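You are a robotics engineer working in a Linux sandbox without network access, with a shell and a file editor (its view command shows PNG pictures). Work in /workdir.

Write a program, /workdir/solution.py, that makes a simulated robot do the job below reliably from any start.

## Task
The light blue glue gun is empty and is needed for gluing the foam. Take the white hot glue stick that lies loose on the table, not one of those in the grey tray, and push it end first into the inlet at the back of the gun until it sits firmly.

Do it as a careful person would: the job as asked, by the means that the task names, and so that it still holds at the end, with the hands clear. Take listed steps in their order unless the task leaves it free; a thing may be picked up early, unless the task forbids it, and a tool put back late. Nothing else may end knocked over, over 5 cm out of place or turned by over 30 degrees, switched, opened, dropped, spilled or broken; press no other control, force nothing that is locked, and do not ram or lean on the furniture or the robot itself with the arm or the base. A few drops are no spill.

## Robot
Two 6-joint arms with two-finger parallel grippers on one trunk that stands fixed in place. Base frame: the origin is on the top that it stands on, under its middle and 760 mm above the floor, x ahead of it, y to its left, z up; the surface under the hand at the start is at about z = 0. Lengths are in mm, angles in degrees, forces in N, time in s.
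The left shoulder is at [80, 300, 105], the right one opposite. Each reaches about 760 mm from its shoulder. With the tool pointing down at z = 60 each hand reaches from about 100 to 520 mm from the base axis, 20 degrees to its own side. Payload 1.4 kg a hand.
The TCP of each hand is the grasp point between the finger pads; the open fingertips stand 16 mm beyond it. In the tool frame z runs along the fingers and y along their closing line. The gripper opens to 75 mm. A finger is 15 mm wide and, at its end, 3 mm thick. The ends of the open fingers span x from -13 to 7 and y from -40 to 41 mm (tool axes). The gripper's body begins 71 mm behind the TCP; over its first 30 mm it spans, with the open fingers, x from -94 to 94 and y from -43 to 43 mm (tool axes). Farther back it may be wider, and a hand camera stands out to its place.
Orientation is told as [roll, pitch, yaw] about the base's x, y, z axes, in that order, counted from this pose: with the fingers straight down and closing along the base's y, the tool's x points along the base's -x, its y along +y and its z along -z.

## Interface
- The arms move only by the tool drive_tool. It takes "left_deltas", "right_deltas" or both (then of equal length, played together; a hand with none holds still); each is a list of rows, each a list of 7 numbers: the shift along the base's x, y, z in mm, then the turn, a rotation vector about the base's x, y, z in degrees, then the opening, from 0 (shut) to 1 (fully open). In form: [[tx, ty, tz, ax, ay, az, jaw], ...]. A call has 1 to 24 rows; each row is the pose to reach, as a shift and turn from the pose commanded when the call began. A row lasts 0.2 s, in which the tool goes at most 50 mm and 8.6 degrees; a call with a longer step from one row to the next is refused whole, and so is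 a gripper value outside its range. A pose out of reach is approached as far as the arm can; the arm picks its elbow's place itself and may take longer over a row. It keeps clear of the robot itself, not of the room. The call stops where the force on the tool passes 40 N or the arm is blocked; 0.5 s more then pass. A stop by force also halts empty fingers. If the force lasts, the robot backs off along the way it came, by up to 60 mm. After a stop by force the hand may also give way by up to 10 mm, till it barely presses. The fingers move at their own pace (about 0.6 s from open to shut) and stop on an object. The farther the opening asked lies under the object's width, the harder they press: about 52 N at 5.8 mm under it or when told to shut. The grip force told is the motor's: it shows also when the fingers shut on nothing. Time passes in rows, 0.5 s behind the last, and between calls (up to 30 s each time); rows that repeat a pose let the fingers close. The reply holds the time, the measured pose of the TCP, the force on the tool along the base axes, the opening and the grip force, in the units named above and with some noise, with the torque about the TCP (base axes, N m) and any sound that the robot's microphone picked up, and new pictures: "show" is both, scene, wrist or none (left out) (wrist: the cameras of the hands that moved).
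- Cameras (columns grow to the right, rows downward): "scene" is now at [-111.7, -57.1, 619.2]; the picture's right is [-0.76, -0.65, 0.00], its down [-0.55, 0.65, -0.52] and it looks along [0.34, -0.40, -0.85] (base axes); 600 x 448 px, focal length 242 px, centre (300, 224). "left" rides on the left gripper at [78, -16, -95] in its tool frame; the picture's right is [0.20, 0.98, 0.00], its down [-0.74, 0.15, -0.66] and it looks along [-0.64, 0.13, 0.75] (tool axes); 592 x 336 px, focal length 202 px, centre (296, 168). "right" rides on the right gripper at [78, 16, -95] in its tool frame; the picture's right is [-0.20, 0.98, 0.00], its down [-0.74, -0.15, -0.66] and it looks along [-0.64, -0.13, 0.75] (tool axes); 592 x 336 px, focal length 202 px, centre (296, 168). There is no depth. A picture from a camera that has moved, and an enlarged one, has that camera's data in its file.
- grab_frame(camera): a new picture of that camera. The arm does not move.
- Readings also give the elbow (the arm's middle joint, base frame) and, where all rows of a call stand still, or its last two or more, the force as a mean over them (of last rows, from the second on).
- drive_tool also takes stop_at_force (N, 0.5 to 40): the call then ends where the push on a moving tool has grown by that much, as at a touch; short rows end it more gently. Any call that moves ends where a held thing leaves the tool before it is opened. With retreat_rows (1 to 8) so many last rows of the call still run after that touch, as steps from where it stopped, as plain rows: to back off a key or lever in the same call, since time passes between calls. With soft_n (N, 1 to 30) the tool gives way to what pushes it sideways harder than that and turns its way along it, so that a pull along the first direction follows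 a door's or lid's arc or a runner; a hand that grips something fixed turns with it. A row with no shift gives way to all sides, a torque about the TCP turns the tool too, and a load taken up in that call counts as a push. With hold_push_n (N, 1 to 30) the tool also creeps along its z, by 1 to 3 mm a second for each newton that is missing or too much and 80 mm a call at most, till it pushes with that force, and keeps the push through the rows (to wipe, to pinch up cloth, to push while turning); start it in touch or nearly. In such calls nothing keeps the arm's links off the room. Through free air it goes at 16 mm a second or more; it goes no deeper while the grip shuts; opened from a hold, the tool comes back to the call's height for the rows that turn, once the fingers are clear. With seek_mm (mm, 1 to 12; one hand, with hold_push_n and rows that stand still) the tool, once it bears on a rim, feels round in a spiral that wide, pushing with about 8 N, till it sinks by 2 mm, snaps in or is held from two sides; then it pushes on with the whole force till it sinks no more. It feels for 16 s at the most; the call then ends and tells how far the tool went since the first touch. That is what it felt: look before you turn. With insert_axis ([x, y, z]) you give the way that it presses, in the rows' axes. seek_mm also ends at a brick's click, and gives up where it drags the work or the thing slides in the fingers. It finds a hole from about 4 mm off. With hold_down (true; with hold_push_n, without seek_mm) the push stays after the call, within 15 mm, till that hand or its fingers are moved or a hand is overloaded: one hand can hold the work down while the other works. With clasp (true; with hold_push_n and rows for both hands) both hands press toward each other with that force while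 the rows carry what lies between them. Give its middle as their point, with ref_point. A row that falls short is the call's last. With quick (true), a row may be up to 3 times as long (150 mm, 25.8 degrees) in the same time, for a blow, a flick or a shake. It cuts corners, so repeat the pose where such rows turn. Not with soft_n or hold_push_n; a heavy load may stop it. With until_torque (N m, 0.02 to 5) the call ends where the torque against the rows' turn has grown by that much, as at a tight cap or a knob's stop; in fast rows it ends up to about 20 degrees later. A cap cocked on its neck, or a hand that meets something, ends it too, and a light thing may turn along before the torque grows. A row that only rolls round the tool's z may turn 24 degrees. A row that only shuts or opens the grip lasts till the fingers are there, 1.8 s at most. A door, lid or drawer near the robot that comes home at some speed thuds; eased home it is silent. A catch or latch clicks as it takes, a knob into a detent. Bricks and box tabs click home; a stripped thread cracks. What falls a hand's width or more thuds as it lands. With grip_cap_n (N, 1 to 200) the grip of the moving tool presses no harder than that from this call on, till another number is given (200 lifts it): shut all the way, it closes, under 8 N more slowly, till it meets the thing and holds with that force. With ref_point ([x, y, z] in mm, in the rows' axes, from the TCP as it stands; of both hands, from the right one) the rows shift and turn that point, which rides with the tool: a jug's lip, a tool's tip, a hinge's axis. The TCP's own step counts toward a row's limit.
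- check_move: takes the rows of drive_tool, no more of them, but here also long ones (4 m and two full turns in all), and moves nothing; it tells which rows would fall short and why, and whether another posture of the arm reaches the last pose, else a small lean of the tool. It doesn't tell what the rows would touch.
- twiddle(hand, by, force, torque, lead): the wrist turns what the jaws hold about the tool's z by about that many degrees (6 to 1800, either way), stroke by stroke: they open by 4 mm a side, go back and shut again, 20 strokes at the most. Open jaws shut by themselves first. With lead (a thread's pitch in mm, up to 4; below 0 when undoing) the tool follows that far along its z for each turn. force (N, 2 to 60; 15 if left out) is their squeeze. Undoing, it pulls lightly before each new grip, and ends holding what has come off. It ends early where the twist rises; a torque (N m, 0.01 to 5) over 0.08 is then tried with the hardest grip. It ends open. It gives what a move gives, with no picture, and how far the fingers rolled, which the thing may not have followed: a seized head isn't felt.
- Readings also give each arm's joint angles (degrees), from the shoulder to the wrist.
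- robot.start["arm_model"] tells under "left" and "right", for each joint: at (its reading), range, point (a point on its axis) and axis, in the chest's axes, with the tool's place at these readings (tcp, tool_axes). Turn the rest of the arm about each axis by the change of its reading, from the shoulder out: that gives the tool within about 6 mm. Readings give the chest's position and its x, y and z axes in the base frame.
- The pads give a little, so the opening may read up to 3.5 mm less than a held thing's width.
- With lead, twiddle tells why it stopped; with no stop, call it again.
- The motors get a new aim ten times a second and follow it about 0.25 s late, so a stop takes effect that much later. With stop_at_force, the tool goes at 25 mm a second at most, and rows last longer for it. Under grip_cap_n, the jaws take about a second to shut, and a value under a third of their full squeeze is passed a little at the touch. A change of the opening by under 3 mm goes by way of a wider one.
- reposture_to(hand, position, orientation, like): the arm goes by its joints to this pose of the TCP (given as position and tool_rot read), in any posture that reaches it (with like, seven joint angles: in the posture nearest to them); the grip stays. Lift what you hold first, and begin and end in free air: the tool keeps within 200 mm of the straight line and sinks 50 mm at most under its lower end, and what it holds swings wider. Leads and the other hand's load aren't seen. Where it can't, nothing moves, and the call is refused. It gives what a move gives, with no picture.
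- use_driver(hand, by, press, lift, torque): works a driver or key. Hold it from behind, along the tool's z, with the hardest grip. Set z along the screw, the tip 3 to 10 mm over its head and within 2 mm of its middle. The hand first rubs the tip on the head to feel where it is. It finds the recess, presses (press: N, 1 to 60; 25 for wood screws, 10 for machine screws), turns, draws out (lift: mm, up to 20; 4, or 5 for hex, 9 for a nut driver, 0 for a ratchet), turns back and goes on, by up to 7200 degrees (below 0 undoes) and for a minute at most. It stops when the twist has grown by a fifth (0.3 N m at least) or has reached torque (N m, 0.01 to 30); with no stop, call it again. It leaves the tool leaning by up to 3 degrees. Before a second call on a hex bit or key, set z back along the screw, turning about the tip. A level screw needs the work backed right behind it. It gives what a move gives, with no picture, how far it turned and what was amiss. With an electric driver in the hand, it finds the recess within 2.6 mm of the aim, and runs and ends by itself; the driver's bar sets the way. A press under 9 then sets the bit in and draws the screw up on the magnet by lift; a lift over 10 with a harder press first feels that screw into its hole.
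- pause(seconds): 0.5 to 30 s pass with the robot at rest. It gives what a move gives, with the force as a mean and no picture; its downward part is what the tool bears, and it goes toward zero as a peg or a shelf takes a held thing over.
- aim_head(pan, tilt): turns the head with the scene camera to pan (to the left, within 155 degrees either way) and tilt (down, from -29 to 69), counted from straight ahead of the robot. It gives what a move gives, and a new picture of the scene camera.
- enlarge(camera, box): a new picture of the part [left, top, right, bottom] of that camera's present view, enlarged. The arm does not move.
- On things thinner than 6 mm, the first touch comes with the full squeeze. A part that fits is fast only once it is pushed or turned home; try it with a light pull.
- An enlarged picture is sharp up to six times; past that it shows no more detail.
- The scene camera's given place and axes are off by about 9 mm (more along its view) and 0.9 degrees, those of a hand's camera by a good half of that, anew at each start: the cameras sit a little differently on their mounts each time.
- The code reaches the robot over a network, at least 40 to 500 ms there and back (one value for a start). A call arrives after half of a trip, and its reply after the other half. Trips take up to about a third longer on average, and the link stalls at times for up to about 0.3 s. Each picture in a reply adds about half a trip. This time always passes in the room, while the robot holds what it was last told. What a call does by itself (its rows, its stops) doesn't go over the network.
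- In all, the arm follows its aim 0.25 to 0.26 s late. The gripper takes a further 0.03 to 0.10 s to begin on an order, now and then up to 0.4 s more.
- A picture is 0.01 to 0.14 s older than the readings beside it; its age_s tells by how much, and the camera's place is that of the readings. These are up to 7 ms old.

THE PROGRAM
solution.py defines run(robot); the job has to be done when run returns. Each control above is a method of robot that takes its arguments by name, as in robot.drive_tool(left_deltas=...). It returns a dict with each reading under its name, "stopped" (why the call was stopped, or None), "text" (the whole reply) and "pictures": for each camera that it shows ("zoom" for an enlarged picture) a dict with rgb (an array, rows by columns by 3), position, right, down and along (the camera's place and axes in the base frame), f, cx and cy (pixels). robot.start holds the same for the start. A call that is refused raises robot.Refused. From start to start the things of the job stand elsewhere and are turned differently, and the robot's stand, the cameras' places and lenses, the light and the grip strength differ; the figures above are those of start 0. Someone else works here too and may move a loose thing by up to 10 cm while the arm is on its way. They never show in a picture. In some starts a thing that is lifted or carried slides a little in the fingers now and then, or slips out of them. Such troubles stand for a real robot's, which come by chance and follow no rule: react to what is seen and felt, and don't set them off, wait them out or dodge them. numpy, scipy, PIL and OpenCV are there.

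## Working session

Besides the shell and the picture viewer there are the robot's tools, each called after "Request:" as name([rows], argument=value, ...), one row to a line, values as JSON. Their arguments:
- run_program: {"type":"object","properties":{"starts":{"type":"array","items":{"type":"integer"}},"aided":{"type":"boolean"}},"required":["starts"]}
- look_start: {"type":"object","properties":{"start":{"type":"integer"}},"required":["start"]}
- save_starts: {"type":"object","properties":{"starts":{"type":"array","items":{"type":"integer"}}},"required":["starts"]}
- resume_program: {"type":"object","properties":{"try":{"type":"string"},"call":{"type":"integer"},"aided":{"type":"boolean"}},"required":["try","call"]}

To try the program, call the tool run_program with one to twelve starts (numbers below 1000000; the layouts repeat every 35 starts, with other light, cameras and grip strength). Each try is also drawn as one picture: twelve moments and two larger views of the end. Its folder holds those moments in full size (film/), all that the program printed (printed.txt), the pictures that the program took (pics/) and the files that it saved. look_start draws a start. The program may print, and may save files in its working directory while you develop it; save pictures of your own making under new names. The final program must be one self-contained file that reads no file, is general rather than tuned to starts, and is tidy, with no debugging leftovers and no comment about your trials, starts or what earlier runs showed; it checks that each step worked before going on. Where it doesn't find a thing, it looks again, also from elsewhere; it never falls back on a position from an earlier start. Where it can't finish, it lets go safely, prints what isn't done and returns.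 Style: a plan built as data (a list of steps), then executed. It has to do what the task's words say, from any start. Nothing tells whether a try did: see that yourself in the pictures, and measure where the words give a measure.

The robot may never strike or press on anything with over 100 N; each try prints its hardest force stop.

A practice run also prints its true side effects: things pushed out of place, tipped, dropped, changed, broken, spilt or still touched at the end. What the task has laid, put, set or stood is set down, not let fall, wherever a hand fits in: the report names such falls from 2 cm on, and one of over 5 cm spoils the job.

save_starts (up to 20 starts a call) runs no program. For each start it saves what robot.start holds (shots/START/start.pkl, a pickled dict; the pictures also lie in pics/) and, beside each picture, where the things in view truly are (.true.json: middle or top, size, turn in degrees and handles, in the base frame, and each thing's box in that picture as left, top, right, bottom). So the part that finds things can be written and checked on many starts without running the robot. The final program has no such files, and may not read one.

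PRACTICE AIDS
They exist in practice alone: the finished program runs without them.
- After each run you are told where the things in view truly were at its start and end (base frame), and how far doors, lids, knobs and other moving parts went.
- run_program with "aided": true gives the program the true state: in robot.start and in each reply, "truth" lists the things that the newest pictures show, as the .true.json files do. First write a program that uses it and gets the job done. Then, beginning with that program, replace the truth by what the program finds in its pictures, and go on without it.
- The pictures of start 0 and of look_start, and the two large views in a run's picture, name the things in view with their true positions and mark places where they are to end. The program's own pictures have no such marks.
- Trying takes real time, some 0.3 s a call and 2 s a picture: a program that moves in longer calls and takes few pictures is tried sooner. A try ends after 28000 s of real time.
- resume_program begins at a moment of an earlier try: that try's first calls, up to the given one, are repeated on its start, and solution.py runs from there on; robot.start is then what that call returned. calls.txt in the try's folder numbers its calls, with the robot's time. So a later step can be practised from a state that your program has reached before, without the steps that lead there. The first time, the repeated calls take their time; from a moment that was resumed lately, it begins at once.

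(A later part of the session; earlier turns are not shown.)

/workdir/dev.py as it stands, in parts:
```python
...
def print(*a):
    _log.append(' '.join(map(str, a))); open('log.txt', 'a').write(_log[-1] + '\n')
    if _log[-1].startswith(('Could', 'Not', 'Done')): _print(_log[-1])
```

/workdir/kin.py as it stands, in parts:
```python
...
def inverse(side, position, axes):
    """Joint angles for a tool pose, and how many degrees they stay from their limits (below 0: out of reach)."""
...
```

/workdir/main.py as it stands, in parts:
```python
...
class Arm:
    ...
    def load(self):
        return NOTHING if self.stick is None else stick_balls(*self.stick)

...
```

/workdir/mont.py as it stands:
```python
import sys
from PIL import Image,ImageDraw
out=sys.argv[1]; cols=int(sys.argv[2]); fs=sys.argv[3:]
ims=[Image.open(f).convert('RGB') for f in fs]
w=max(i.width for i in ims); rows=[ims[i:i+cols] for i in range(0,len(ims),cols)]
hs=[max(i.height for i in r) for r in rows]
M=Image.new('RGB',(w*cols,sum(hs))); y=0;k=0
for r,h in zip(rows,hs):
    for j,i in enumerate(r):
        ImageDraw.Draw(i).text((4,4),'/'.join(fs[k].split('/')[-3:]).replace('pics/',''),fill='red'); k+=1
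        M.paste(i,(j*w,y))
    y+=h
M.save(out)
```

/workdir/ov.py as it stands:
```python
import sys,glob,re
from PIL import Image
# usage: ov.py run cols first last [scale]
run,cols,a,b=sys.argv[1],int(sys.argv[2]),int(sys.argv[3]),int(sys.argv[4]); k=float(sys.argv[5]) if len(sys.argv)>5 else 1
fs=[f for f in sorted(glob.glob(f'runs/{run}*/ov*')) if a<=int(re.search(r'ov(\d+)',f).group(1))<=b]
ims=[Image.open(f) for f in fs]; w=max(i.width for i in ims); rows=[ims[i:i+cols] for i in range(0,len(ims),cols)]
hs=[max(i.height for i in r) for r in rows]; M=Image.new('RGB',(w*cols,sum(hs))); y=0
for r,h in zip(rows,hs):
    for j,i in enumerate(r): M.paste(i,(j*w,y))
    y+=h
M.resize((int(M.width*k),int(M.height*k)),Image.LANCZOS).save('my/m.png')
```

```bash
cd /workdir && sed -n '/== pick/,$p' runs/025_start40/log.txt | grep -v -E "bias|way [lr]|  end |standing|loose" | cut -c1-150 | head -90
```

```text
== pick the stick up (call 11, t 13.0, real 22) stick [493, -282, 4] gun [299, -286, 55, -89, 4]
    pick [0.2, 'right', 1.0, 22.0, 68.0, 0.0]
    #3 sides 0.86 off [0.9 2.6] w [7.3 7.4] len 84
    #4 sides 1.00 off [2.2 2.2] w [7.3 7.5] len 84
    #5 sides 1.00 off [1.5 1.8] w [7.3 7.5] len 84
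    ! 23 ['stopped in row 5 (right hand): the force on the tool changed by as much as was asked; the commanded pose now l']
    down [ 487.2 -314.6   26. ] [-3.4  1.7  0.6]
    down [ 487.2 -314.4   24.4] [ 1.  -1.4  6.8]
    down [ 487.3 -314.7   23.6] [ 0.1 -1.7 13.4]
    grip right 0 0.0 at [ 490.3 -314.2   21.8]
    grip right 22.0 21.9 at [ 481.9 -315.3   61.4]
Could not pick the stick up: the stick is not in the fingers.
== clear the view (call 28, t 44.9, real 42) stick [499, -281, 4] gun [299, -286, 55, -89, 4]
== check the hand cameras (call 29, t 49.5, real 45) stick [499, -281, 4] gun [299, -286, 55, -89, 4]
== find the glue gun (call 29, t 49.5, real 45) stick [499, -281, 4] gun [299, -286, 55, -89, 4]
    #6 gun share 0.92 shift [-3.3  2.4  1.3] turn [-1.6 -3.3 -0.2]
    #7 sides 1.00 off [0.4 0.2] w [7.  7.1] len 84
== pick the stick up (call 36, t 55.6, real 59) stick [499, -281, 4] gun [299, -286, 55, -89, 4]
    pick [0.2, 'right', 1.0, 8.0, 68.0, 0.0]
    #8 sides 0.91 off [0.  1.8] w [7.2 7.3] len 80
    #9 sides 1.00 off [1.4 1.6] w [7.2 7.4] len 84
    #10 sides 1.00 off [1.7 1.6] w [7.2 7.4] len 84
    ! 48 ['stopped in row 7 (right hand): the force on the tool changed by as much as was asked; the commanded pose now l']
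    down [ 491.4 -311.7   16.1] [-4.1 -0.3  0. ]
    down [ 491.3 -311.7   15.3] [ 0.4 -1.3  4.2]
    grip right 0 5.6 at [ 487.  -311.7   14.7]
== bring it behind the inlet (call 51, t 83.4, real 77) stick [502, -283, 52] gun [299, -286, 55, -89, 4]
    views [('scene', -53), ('left', 52)]
    #11 gun share 0.89 shift [  0.6 -11.9  -5.7] turn [-2.5 -0.6 -2.3]
== line it up with the inlet (call 57, t 97.3, real 92) stick [291, -199, 146] gun [299, -286, 55, -89, 4] in-gun [-38.8  -6.5  -0.3]
    #12 gun share 0.93 shift [-1.   0.5  1.5] turn [-1.4 -3.4 -2.3]
    #13 gun share 0.90 shift [ 6.3 15.3  9.8] turn [-1.1 -1.4 -1. ]
Could not line it up with the inlet: the stick was not seen at the inlet.
== clear the view (call 61, t 104.2, real 99) stick [290, -199, 146] gun [299, -286, 55, -89, 4] in-gun [-38.8  -7.5  -0.3]
== find the glue gun (call 64, t 114.5, real 108) stick [211, -299, 341] gun [299, -286, 55, -89, 4] in-gun [-73.7 -88.2 215.4]
    #14 gun share 0.93 shift [-4.2  2.6  1.3] turn [-1.5 -3.3 -0.1]
== bring it behind the inlet (call 68, t 115.8, real 116) stick [211, -299, 341] gun [299, -286, 55, -89, 4] in-gun [-73.7 -88.2 215.4]
    views [('left', -66), ('left', 52)]
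    #15 gun share 0.79 shift [ 3.3  8.5 -6. ] turn [-2.4 -0.7 -0.9]
== line it up with the inlet (call 73, t 129.9, real 127) stick [289, -196, 146] gun [299, -286, 55, -89, 4] in-gun [-41.3  -8.4  -2.1]
    #16 gun share 0.87 shift [ 5.4 16.7 -3.6] turn [-1.  -1.2 -2.2]
    #17 gun share 0.94 shift [  7.3 -10.2  16.8] turn [-0.2 -0.2  1.4]
    #18 sides 0.98 off [0.4 0.1] w [7.4 8.8] len 25
    #19 sides 0.99 off [3.8 2.3] w [7.4 7.3] len 33
  stick tip [-40.   -3.1   2. ] way [-1.4  2.4] stick [289, -196, 146] gun [299, -286, 55, -89, 4] in-gun [-41.3  -8.4  -2.1]
    #20 gun share 0.89 shift [-0.3 -0.3 -0.1] turn [ 0.  -0.1 -0. ]
    #21 gun share 0.87 shift [ -3.6   7.1 -18.1] turn [ 0.2  0.4 -1.1]
    #22 sides 0.97 off [0.5 0.2] w [7.5 7.5] len 29
    #23 sides 0.98 off [0.3 0.1] w [7.8 7.7] len 40
  stick tip [-21.5   0.7   0.3] way [-0.1  0.4] stick [292, -211, 136] gun [299, -286, 55, -89, 4] in-gun [-23.2  -5.7  -1.3]
    #24 gun share 0.86 shift [-0.4 -0.1  0.3] turn [0.2 0.  0.2]
    #25 gun share 0.85 shift [  2.  -10.4  17.9] turn [-0.5 -0.3  0.6]
    #26 sides 0.98 off [0.1 0.2] w [7.4 7.8] len 43
    #27 sides 0.94 off [0.6 0.4] w [7.3 7.7] len 30
  stick tip [-13.1  -0.4   0.4] way [-0.3  0.2] stick [292, -219, 130] gun [299, -286, 55, -89, 4] in-gun [-13.2  -5.8  -1.4]
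== feed it in (call 96, t 172.4, real 171) stick [292, -226, 126] gun [299, -286, 55, -89, 4] in-gun [-5.2 -6.  -0.6]
    #28 gun share 0.89 shift [-0.  -0.3 -0.1] turn [ 0.1 -0.1 -0. ]
    #29 gun share 0.86 shift [ -5.4   7.9 -17.9] turn [ 0.3  0.1 -0.8]
    #30 sides 0.82 off [0.2 0. ] w [6.5 7.8] len 28
    #31 sides 0.98 off [0.1 0. ] w [7.5 7.8] len 42
  stick tip [-4.4 -0.6  1. ] way [-0.2  0.5] stick [292, -226, 125] gun [299, -286, 55, -89, 4] in-gun [-4.6 -6.  -1.4]
  advance [9.3 0.3] [9.3 0.6 0.2]
    #32 gun share 0.86 shift [ 0.7  0.  -0.3] turn [-0.   0.2 -0.1]
    #33 gun share 0.87 shift [  5.5 -10.3  17. ] turn [-0.3 -0.   0.9]
    #34 sides 0.96 off [0.  0.2] w [7.5 7.8] len 32
    #35 sides 0.67 off [1.5 1.7] w [8.6 7.3] len 15
  stick tip [ 9.5  7.6 -3.5] way [17.8 -8.9] stick [294, -238, 116] gun [300, -286, 55, -89, 4] in-gun [10.4 -5.2 -1.6]
  advance [8.3 3.4] [8.3 1.2 1.6]
    #36 gun share 0.85 shift [ 1.8 -7.1  0.7] turn [0.5 0.3 0.2]
    #37 gun share 0.84 shift [ -3.6   6.  -17.4] turn [ 0.1 -0.2 -0.7]
Could not feed it in: the stick was not seen at the inlet.
    ! 125 ['stopped in row 14 (right hand): the force on the tool changed by as much as was asked; the commanded pose now ']
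    grip right 27.5 27.6 at [ 499.4 -311.7   15.4]
Not done: the stick is not in the gun.
```

```bash
cd /workdir
python3 -c "
from plan import *
import pickle
np.set_printoptions(precision=2,suppress=True,linewidth=200)
L=pickle.load(open('runs/017_start61/log.pkl','rb'))
pc=pm=None
for tag,p,R,mp,mR,F,M,j in L[:22]+L[-26:]:
    qc=inverse('right',p,R)[0]; qm=inverse('right',mp,mR)[0]
    if pc is not None: print(f'{tag:7}','dcmd',qc-pc,'dmeas',qm-pm,'lag',qc-qm)
    pc,pm=qc,qm
"
```

```text
slow0   dcmd [ 0.37 -1.59  2.83 -1.21 -0.09  0.36] dmeas [ 0.19 -1.38  3.19 -1.21  0.1   0.04] lag [ 0.25  0.28 -0.66  0.33 -0.16  0.14]
slow1   dcmd [ 0.19 -0.78  1.38 -0.58 -0.05  0.19] dmeas [ 0.16 -0.76  1.3  -0.57  0.08  0.05] lag [ 0.28  0.26 -0.58  0.32 -0.29  0.27]
slow2   dcmd [ 0.2  -0.77  1.36 -0.57 -0.05  0.19] dmeas [ 0.2  -0.69  1.28 -0.58 -0.03  0.1 ] lag [ 0.28  0.18 -0.51  0.33 -0.32  0.36]
slow3   dcmd [ 0.2  -0.76  1.34 -0.56 -0.05  0.19] dmeas [ 0.19 -0.87  1.43 -0.55 -0.05  0.18] lag [ 0.29  0.29 -0.61  0.32 -0.32  0.38]
back    dcmd [-0.96  3.89 -6.91  2.93  0.24 -0.93] dmeas [-0.6   3.53 -6.59  2.49  0.12 -0.05] lag [-0.07  0.65 -0.93  0.76 -0.2  -0.5 ]
slow0   dcmd [ 0.37 -1.59  2.83 -1.21 -0.09  0.36] dmeas [ 0.14 -1.14  2.75 -1.07 -0.01 -0.01] lag [ 0.17  0.2  -0.84  0.62 -0.28 -0.13]
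slow1   dcmd [ 0.19 -0.78  1.38 -0.58 -0.05  0.19] dmeas [ 0.07 -0.89  1.37 -0.47 -0.02  0.07] lag [ 0.29  0.32 -0.83  0.51 -0.31 -0.01]
slow2   dcmd [ 0.2  -0.77  1.36 -0.57 -0.05  0.19] dmeas [ 0.27 -0.81  1.18 -0.37  0.01 -0.03] lag [ 0.21  0.36 -0.65  0.31 -0.37  0.21]
slow3   dcmd [ 0.2  -0.76  1.34 -0.56 -0.05  0.19] dmeas [ 0.13 -0.62  1.36 -0.73 -0.03  0.13] lag [ 0.28  0.22 -0.67  0.48 -0.39  0.27]
back    dcmd [-0.96  3.89 -6.91  2.93  0.24 -0.93] dmeas [-0.77  3.56 -6.5   2.28  0.06 -0.32] lag [ 0.09  0.55 -1.08  1.13 -0.21 -0.34]
slow0   dcmd [ 0.37 -1.59  2.83 -1.21 -0.09  0.36] dmeas [ 0.2  -1.23  2.42 -0.56  0.    0.06] lag [ 0.26  0.2  -0.67  0.47 -0.31 -0.04]
slow1   dcmd [ 0.19 -0.78  1.38 -0.58 -0.05  0.19] dmeas [ 0.01 -0.8   1.39 -0.59 -0.    0.01] lag [ 0.44  0.22 -0.68  0.48 -0.35  0.14]
slow2   dcmd [ 0.2  -0.77  1.36 -0.57 -0.05  0.19] dmeas [ 0.25 -0.55  1.13 -0.58 -0.01  0.05] lag [ 0.39 -0.   -0.46  0.49 -0.39  0.28]
slow3   dcmd [ 0.2  -0.76  1.34 -0.56 -0.05  0.19] dmeas [ 0.32 -0.68  1.16 -0.38  0.    0.12] lag [ 0.27 -0.08 -0.28  0.31 -0.44  0.35]
back    dcmd [-0.96  3.89 -6.91  2.93  0.24 -0.93] dmeas [-1.    3.74 -6.7   2.29  0.1  -0.44] lag [ 0.31  0.07 -0.49  0.95 -0.3  -0.14]
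slow0   dcmd [ 0.37 -1.59  2.83 -1.21 -0.09  0.36] dmeas [ 0.45 -1.74  3.34 -1.06 -0.04  0.09] lag [ 0.23  0.22 -1.    0.79 -0.35  0.13]
slow1   dcmd [ 0.19 -0.78  1.38 -0.58 -0.05  0.19] dmeas [ 0.24 -0.94  1.22 -0.26 -0.04  0.13] lag [ 0.19  0.38 -0.83  0.47 -0.36  0.18]
slow2   dcmd [ 0.2  -0.77  1.36 -0.57 -0.05  0.19] dmeas [ 0.04 -0.44  1.2  -0.76 -0.01  0.04] lag [ 0.34  0.05 -0.67  0.66 -0.4   0.33]
slow3   dcmd [ 0.2  -0.76  1.34 -0.56 -0.05  0.19] dmeas [ 0.34 -0.8   1.23 -0.41 -0.06  0.23] lag [ 0.2   0.09 -0.57  0.5  -0.39  0.29]
back    dcmd [-0.96  3.89 -6.91  2.93  0.24 -0.93] dmeas [-1.13  3.79 -6.98  2.6   0.17 -0.57] lag [ 0.38  0.19 -0.49  0.83 -0.32 -0.07]
fast0   dcmd [ 0.37 -1.59  2.83 -1.21 -0.09  0.36] dmeas [ 0.34 -1.23  2.43 -0.67 -0.04  0.09] lag [ 0.41 -0.17 -0.09  0.28 -0.37  0.2 ]
creep2  dcmd [ 0.39 -1.55  2.74 -1.16 -0.1   0.38] dmeas [ 0.34 -1.8   3.42 -1.65  0.06  0.13] lag [ 0.46  0.08 -0.78  0.77 -0.53  0.45]
creep3  dcmd [ 0.2  -0.76  1.34 -0.56 -0.05  0.19] dmeas [ 0.01 -0.52  1.07 -0.45  0.03  0.02] lag [ 0.64 -0.16 -0.51  0.66 -0.61  0.62]
still   dcmd [0. 0. 0. 0. 0. 0.] dmeas [ 0.01 -0.02  0.05 -0.02 -0.    0.01] lag [ 0.63 -0.13 -0.55  0.69 -0.6   0.61]
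still   dcmd [0. 0. 0. 0. 0. 0.] dmeas [0. 0. 0. 0. 0. 0.] lag [ 0.63 -0.13 -0.55  0.69 -0.6   0.61]
still   dcmd [0. 0. 0. 0. 0. 0.] dmeas [0. 0. 0. 0. 0. 0.] lag [ 0.63 -0.13 -0.55  0.69 -0.6   0.61]
still   dcmd [0. 0. 0. 0. 0. 0.] dmeas [ 0.01 -0.02  0.02 -0.   -0.    0.01] lag [ 0.63 -0.11 -0.57  0.69 -0.6   0.6 ]
still   dcmd [0. 0. 0. 0. 0. 0.] dmeas [0. 0. 0. 0. 0. 0.] lag [ 0.63 -0.11 -0.57  0.69 -0.6   0.6 ]
still   dcmd [0. 0. 0. 0. 0. 0.] dmeas [0. 0. 0. 0. 0. 0.] lag [ 0.63 -0.11 -0.57  0.69 -0.6   0.6 ]
still   dcmd [0. 0. 0. 0. 0. 0.] dmeas [ 0.02 -0.09  0.1  -0.11 -0.04  0.01] lag [ 0.61 -0.02 -0.68  0.79 -0.57  0.59]
still   dcmd [0. 0. 0. 0. 0. 0.] dmeas [0. 0. 0. 0. 0. 0.] lag [ 0.61 -0.02 -0.68  0.79 -0.57  0.59]
tiny    dcmd [ 0.    0.01 -0.08  0.07  0.    0.  ] dmeas [ 0.06  0.01 -0.06  0.04  0.01 -0.04] lag [ 0.55 -0.02 -0.7   0.82 -0.58  0.63]
tiny    dcmd [ 0.    0.01 -0.08  0.07  0.    0.  ] dmeas [-0.03 -0.11 -0.04  0.06 -0.05  0.06] lag [ 0.58  0.09 -0.74  0.83 -0.53  0.57]
tiny    dcmd [ 0.    0.01 -0.08  0.07  0.    0.  ] dmeas [ 0.04 -0.18  0.06 -0.    0.05  0.02] lag [ 0.54  0.29 -0.88  0.9  -0.58  0.55]
tiny    dcmd [ 0.    0.01 -0.08  0.07  0.    0.  ] dmeas [ 0.01 -0.02  0.02 -0.   -0.    0.01] lag [ 0.53  0.32 -0.99  0.97 -0.58  0.54]
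tiny    dcmd [ 0.    0.01 -0.08  0.07  0.    0.  ] dmeas [ 0.1   0.05 -0.27  0.03 -0.09  0.08] lag [ 0.43  0.28 -0.8   1.01 -0.49  0.46]
tiny    dcmd [ 0.    0.01 -0.08  0.07  0.    0.  ] dmeas [-0.01  0.02 -0.05  0.02  0.   -0.01] lag [ 0.44  0.27 -0.83  1.06 -0.49  0.47]
tiny    dcmd [ 0.    0.01 -0.08  0.07  0.    0.  ] dmeas [0. 0. 0. 0. 0. 0.] lag [ 0.44  0.28 -0.92  1.13 -0.49  0.47]
tiny    dcmd [ 0.    0.01 -0.08  0.07  0.    0.  ] dmeas [-0.05 -0.06  0.01  0.14  0.05 -0.04] lag [ 0.49  0.35 -1.    1.05 -0.53  0.51]
tiny    dcmd [ 0.    0.01 -0.08  0.07  0.    0.  ] dmeas [-0.15  0.03 -0.03 -0.    0.01 -0.05] lag [ 0.64  0.34 -1.06  1.13 -0.55  0.56]
tiny    dcmd [ 0.    0.01 -0.08  0.07  0.    0.  ] dmeas [-0.02  0.01  0.01 -0.03  0.01 -0.02] lag [ 0.67  0.34 -1.16  1.22 -0.55  0.58]
tiny    dcmd [ 0.    0.01 -0.08  0.07  0.    0.  ] dmeas [-0.01  0.05 -0.24  0.19  0.   -0.01] lag [ 0.67  0.31 -1.    1.1  -0.55  0.59]
tiny    dcmd [ 0.    0.01 -0.08  0.07  0.    0.  ] dmeas [ 0.12 -0.02 -0.07  0.1  -0.03  0.11] lag [ 0.56  0.34 -1.02  1.07 -0.52  0.48]
tiny    dcmd [ 0.    0.01 -0.08  0.07  0.    0.  ] dmeas [-0.01  0.02 -0.05  0.02  0.   -0.01] lag [ 0.56  0.33 -1.05  1.12 -0.53  0.48]
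tiny    dcmd [ 0.    0.01 -0.08  0.07  0.    0.  ] dmeas [ 0.06 -0.04 -0.03  0.06  0.01 -0.04] lag [ 0.51  0.38 -1.1   1.13 -0.54  0.53]
tiny    dcmd [ 0.    0.01 -0.08  0.07  0.    0.  ] dmeas [ 0.02  0.01 -0.01  0.   -0.    0.02] lag [ 0.49  0.38 -1.17  1.19 -0.53  0.51]
tiny    dcmd [ 0.    0.01 -0.08  0.07  0.    0.  ] dmeas [ 0.02 -0.08  0.07 -0.08 -0.04  0.01] lag [ 0.47  0.48 -1.33  1.35 -0.5   0.5 ]
```

```bash
cd /workdir && ls runs/025_start40/film | head -20; python3 mont.py my/m.png 3 runs/025_start40/ov01[238]* runs/025_start40/ov035* runs/025_start40/ov007* $(ls runs/025_start40/film/* | sed -n 3p)
```

```text
00_0s.png
01_13s.png
02_30s.png
03_50s.png
04_66s.png
05_90s.png
06_103s.png
07_124s.png
08_153s.png
09_181s.png
10_202s.png
11_239s.png
```

View /workdir/my/m.png

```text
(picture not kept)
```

```bash
cd /workdir && sed -n '/== bring/,$p' runs/025_start48/log.txt | grep -v -E "bias|way [lr]|  end |standing|loose|push \[" | cut -c1-150 | head -100
```

```text
== bring it behind the inlet (call 29, t 44.8, real 44) gun [282, -211, 53, 10, 0] stick [257, -24, 43]
    views [('right', -71), ('right', 20)]
    #6 gun share 0.76 shift [-5.1  0.7 16.5] turn [-1.8 -3.9  2.8]
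== line it up with the inlet (call 34, t 56.6, real 56) gun [282, -211, 53, 10, 0] stick [194, -232, 141] in-gun [-38.5  -5.4  -6.2]
    #7 gun share 0.98 shift [14.5  5.2  6.9] turn [ 2.7  2.5 -2.2]
    #8 gun share 0.89 shift [-0.4 -1.2 -2.7] turn [-0.3 -1.  -0.3]
    #9 sides 0.58 off [4.6 5.6] w [6.8 7.5] len 40
    #10 sides 1.00 off [4.6 2.8] w [7.2 7.1] len 40
  stick tip [-37.1  -5.9  -2.6] way [-1.9  2.3] gun [282, -211, 53, 10, 0] stick [194, -231, 141] in-gun [-38.3  -4.4  -6.1]
    #11 gun share 0.96 shift [-0.3  0.1 -0. ] turn [-0.1 -0.2 -0. ]
    #12 gun share 0.96 shift [1.5 0.4 3.1] turn [-0.   0.8  0.1]
    #13 sides 1.00 off [0.2 0. ] w [7.4 7.3] len 42
    #14 sides 0.51 off [0.2 0.4] w [5.8 7.6] len 42
Could not line it up with the inlet: the stick was not seen at the inlet.
== clear the view (call 47, t 78.2, real 79) gun [282, -211, 53, 10, 0] stick [209, -223, 135] in-gun [-21.7   0.9  -1.4]
== find the glue gun (call 51, t 91.3, real 91) gun [282, -211, 53, 10, 0] stick [214, 299, 325] in-gun [-56.1 514.1 208.5]
    #15 gun share 0.98 shift [ 3.7 -1.9 -5.1] turn [0.1 0.4 1.1]
== bring it behind the inlet (call 55, t 92.5, real 99) gun [282, -211, 53, 10, 0] stick [214, 299, 325] in-gun [-56.1 514.1 208.5]
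    views [('right', -81), ('right', 18)]
    #16 gun share 0.79 shift [ 9.  -5.6 16.6] turn [-2.2 -3.2 -1.3]
== line it up with the inlet (call 61, t 110.3, real 114) gun [282, -211, 53, 10, 0] stick [201, -225, 140] in-gun [-31.3   0.3  -2.2]
    #17 gun share 1.00 shift [13.4  5.8  9.3] turn [ 3.8  1.8 -1. ]
    #18 gun share 0.84 shift [ 2.4 -0.2 -4.5] turn [-1.1 -0.5 -1.3]
    #19 sides 0.75 off [1.1 0.2] w [6.7 7.2] len 37
    #20 sides 1.00 off [0.4 0.7] w [7.6 7.3] len 37
  stick tip [-29.9  -0.4  -2.6] way [-1.1 -1.9] gun [282, -211, 53, 10, 0] stick [202, -225, 140] in-gun [-30.5   0.1  -1.6]
    #21 gun share 0.81 shift [-0.1  0.1  0.1] turn [-0.1 -0.  -0. ]
    #22 gun share 1.00 shift [-2.4 -1.4  5.3] turn [1.3 0.5 1.1]
    #23 sides 0.92 off [0.1 0.2] w [7.6 7.3] len 45
    #24 sides 0.73 off [1.8 0.3] w [7.7 6.6] len 45
  stick tip [-24.8   0.5   2.4] way [0.8 2.2] gun [282, -211, 53, 10, 0] stick [209, -224, 136] in-gun [-22.5  -0.1  -0.7]
    #25 gun share 0.97 shift [ 0.9  1.1 -0.9] turn [-0.3 -0.2 -0.3]
    #26 gun share 0.79 shift [ 1.4  0.7 -4.4] turn [-1.  -0.1 -0.8]
    #27 sides 0.77 off [0.6 0. ] w [6.6 7.6] len 44
    #28 sides 0.82 off [0.4 0.5] w [7.2 7.6] len 44
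  stick tip [-7.2 -0.3 -0.9] way [-0.5 -0.7] gun [282, -211, 53, 10, 0] stick [219, -223, 128] in-gun [-9.6 -0.9 -1.3]
== feed it in (call 84, t 143.8, real 149) gun [282, -211, 53, 10, 0] stick [221, -223, 125] in-gun [-6.3 -1.2 -2.6]
    #29 gun share 0.81 shift [-0.2  0.   0.1] turn [ 0. -0.  0.]
    #30 gun share 0.97 shift [-1.8 -1.2  5.3] turn [1.1 0.4 1. ]
    #31 sides 0.84 off [0.4 0.4] w [7.1 7.5] len 49
    #32 sides 0.77 off [0.2 0.1] w [6.5 7.9] len 49
  stick tip [-5.5 -0.7 -0.5] way [0.  0.1] gun [282, -211, 53, 10, 0] stick [221, -223, 126] in-gun [-6.9 -1.2 -1.8]
  advance [8.8 1.3] [ 8.8 -0.   0.5]
    #33 gun share 0.97 shift [ 0.4  0.6 -0.6] turn [-0.1 -0.2 -0.2]
    #34 gun share 0.64 shift [  3.2  -2.3 -15.3] turn [ 1.2 -3.1  0.5]
    #35 sides 0.78 off [0.2 0.4] w [6.8 7.7] len 40
    #36 sides 0.70 off [1.  1.5] w [7.9 8. ] len 40
  stick tip [8.9 1.  0.3] way [-0.8 -0.1] gun [282, -211, 53, 10, 0] stick [232, -220, 119] in-gun [ 6.4 -0.2 -0.8]
  advance [28.8  0.6] [28.8  0.6  0.6]
    grip left 22.0 21.3 at [ 218.4 -207.2  121.5]
== take hold of gun and stick (call 105, t 174.3, real 180) gun [282, -212, 53, 10, 0] stick [250, -218, 103] in-gun [30.6 -0.4 -3. ]
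    team 3.9 right [70. 30.  0.] [  30. -100.]
    #37 gun share 0.91 shift [-2.2  0.7 11.6] turn [-2.4  3.8 -0.6]
    #38 gun share 0.97 shift [-2.5 -1.8 -0.1] turn [-0.1 -0.9 -0.6]
    grip right 0 26.4 at [ 309.1 -202.1   59.7]
    #39 gun share 0.70 shift [-2.9  1.1 -2. ] turn [0.3 0.3 0.4]
    grip left 0 5.9 at [ 212.3 -217.8  124.9]
== push the stick home (call 125, t 209.2, real 223) gun [282, -212, 53, 10, 0] stick [250, -218, 104] in-gun [30.  -0.4 -2.2]
== let go (call 138, t 230.0, real 263) gun [284, -211, 55, 11, 1] stick [262, -216, 99] in-gun [41.  -0.7 -0.3]
    grip left 27.9 27.8 at [ 221.8 -217.9  120.8]
    grip right 48.9 48.9 at [ 310.4 -201.8   59.3]
== check how deep it sits (call 142, t 237.7, real 271) gun [284, -211, 53, 11, 0] stick [262, -216, 97] in-gun [42.2 -0.7 -2. ]
    #40 gun share 0.93 shift [ 5.8 -1.9 -5.1] turn [-0.   0.4  1. ]
  depth None gun [284, -211, 53, 11, 0] stick [262, -216, 97] in-gun [42.2 -0.7 -2. ]
    #41 gun share 0.75 shift [13.7 -6.1  5.4] turn [-1.3 -4.4 -1.6]
    #42 sides 1.00 off [1.1 2.6] w [7.1 6.8] len 38
  depth None gun [284, -211, 53, 11, 0] stick [262, -216, 97] in-gun [42.2 -0.7 -2. ]
    #43 gun share 0.93 shift [ 9.7 -0.6 -3.6] turn [ 0.8  2.8 -2.5]
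    #44 sides 0.69 off [0.3 5.3] w [7.2 9.9] len 38
  depth None gun [284, -211, 53, 11, 0] stick [262, -216, 97] in-gun [42.2 -0.7 -2. ]
Could not check how deep it sits: the stick is not seen in the gun.
== clear the view (call 153, t 269.6, real 293) gun [284, -211, 53, 11, 0] stick [262, -216, 97] in-gun [42.2 -0.7 -2. ]
== check the hand cameras (call 153, t 269.6, real 293) gun [284, -211, 53, 11, 0] stick [262, -216, 97] in-gun [42.2 -0.7 -2. ]
== find the glue gun (call 153, t 269.6, real 293) gun [284, -211, 53, 11, 0] stick [262, -216, 97] in-gun [42.2 -0.7 -2. ]
    #45 gun share 0.94 shift [ 2.2 -2.6 -5.6] turn [0.  0.4 0.2]
    #46 sides 0.74 off [3.2 1.8] w [3.6 3.7] len 84
    #47 sides 0.89 off [0.5 1.2] w [10.6  6.3] len 84
    #48 sides 0.98 off [0.5 1.2] w [8.6 8.7] len 84
    #49 sides 0.89 off [2.3 1.2] w [7.  6.7] len 84
    #50 sides 0.43 off [0.2 2. ] w [9.6 9.4] len 84
    #51 sides 0.44 off [9.2 9.3] w [7.2 9.3] len 84
    #52 sides 0.46 off [0.6 1. ] w [9.6 9.3] len 84
    #53 sides 0.79 off [2.2 0.8] w [6.6 7. ] len 84
    #54 sides 0.93 off [2.4 2.6] w [9.4 9.3] len 84
    #55 sides 0.85 off [2.6 2. ] w [7.6 7.5] len 84
    #56 sides 0.95 off [0.4 1.9] w [8.6 8.6] len 84
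    #57 sides 0.84 off [2.1 1.4] w [7.5 7.5] len 84
    #58 sides 0.73 off [2.  0.9] w [4.2 3.8] len 84
    #59 sides 0.97 off [0.1 1.1] w [8.5 8.7] len 84
    #60 sides 0.88 off [0.6 1.3] w [10.6  6.8] len 84
    #61 sides 0.49 off [0.9 0.6] w [9.7 9.2] len 84
    #62 sides 0.63 off [7.4 7.3] w [8.5 8.2] len 84
    #63 sides 0.53 off [1.  1.8] w [9.2 9. ] len 84
    #64 sides 0.97 off [0.6 1.4] w [8.5 8.6] len 84
    #65 sides 0.51 off [0.9 0.4] w [9.5 9. ] len 84
    #66 sides 0.95 off [0.4 0. ] w [8.8 9.2] len 84
    #67 sides 0.49 off [0.5 1.7] w [1.5 6.4] len 84
    #68 sides 0.63 off [6.9 6.9] w [8.3 8.2] len 84
    #69 sides 0.81 off [3.1 2.3] w [8.1 8.2] len 84
    #70 sides 0.74 off [3.  1.9] w [4.4 4.5] len 84
```

```bash
cd /workdir && wc -l *.py
```

```text
    49 ba.py
    82 dev.py
    22 dv.py
    13 ex1.py
    26 ex2.py
    20 ex3.py
    18 ex4.py
    36 ex5.py
    18 ex6.py
    40 ex7.py
    12 ex8.py
   232 fine.py
    49 gm.py
   119 gunfit.py
   103 kin.py
    39 kin_old.py
    36 lib0.py
    46 lib1.py
   622 main.py
    13 mont.py
    11 ov.py
   222 plan.py
    10 sheet.py
  1451 solution.py
    10 survey.py
    14 t.py
    76 vis.py
    16 x1.py
  3405 total
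```

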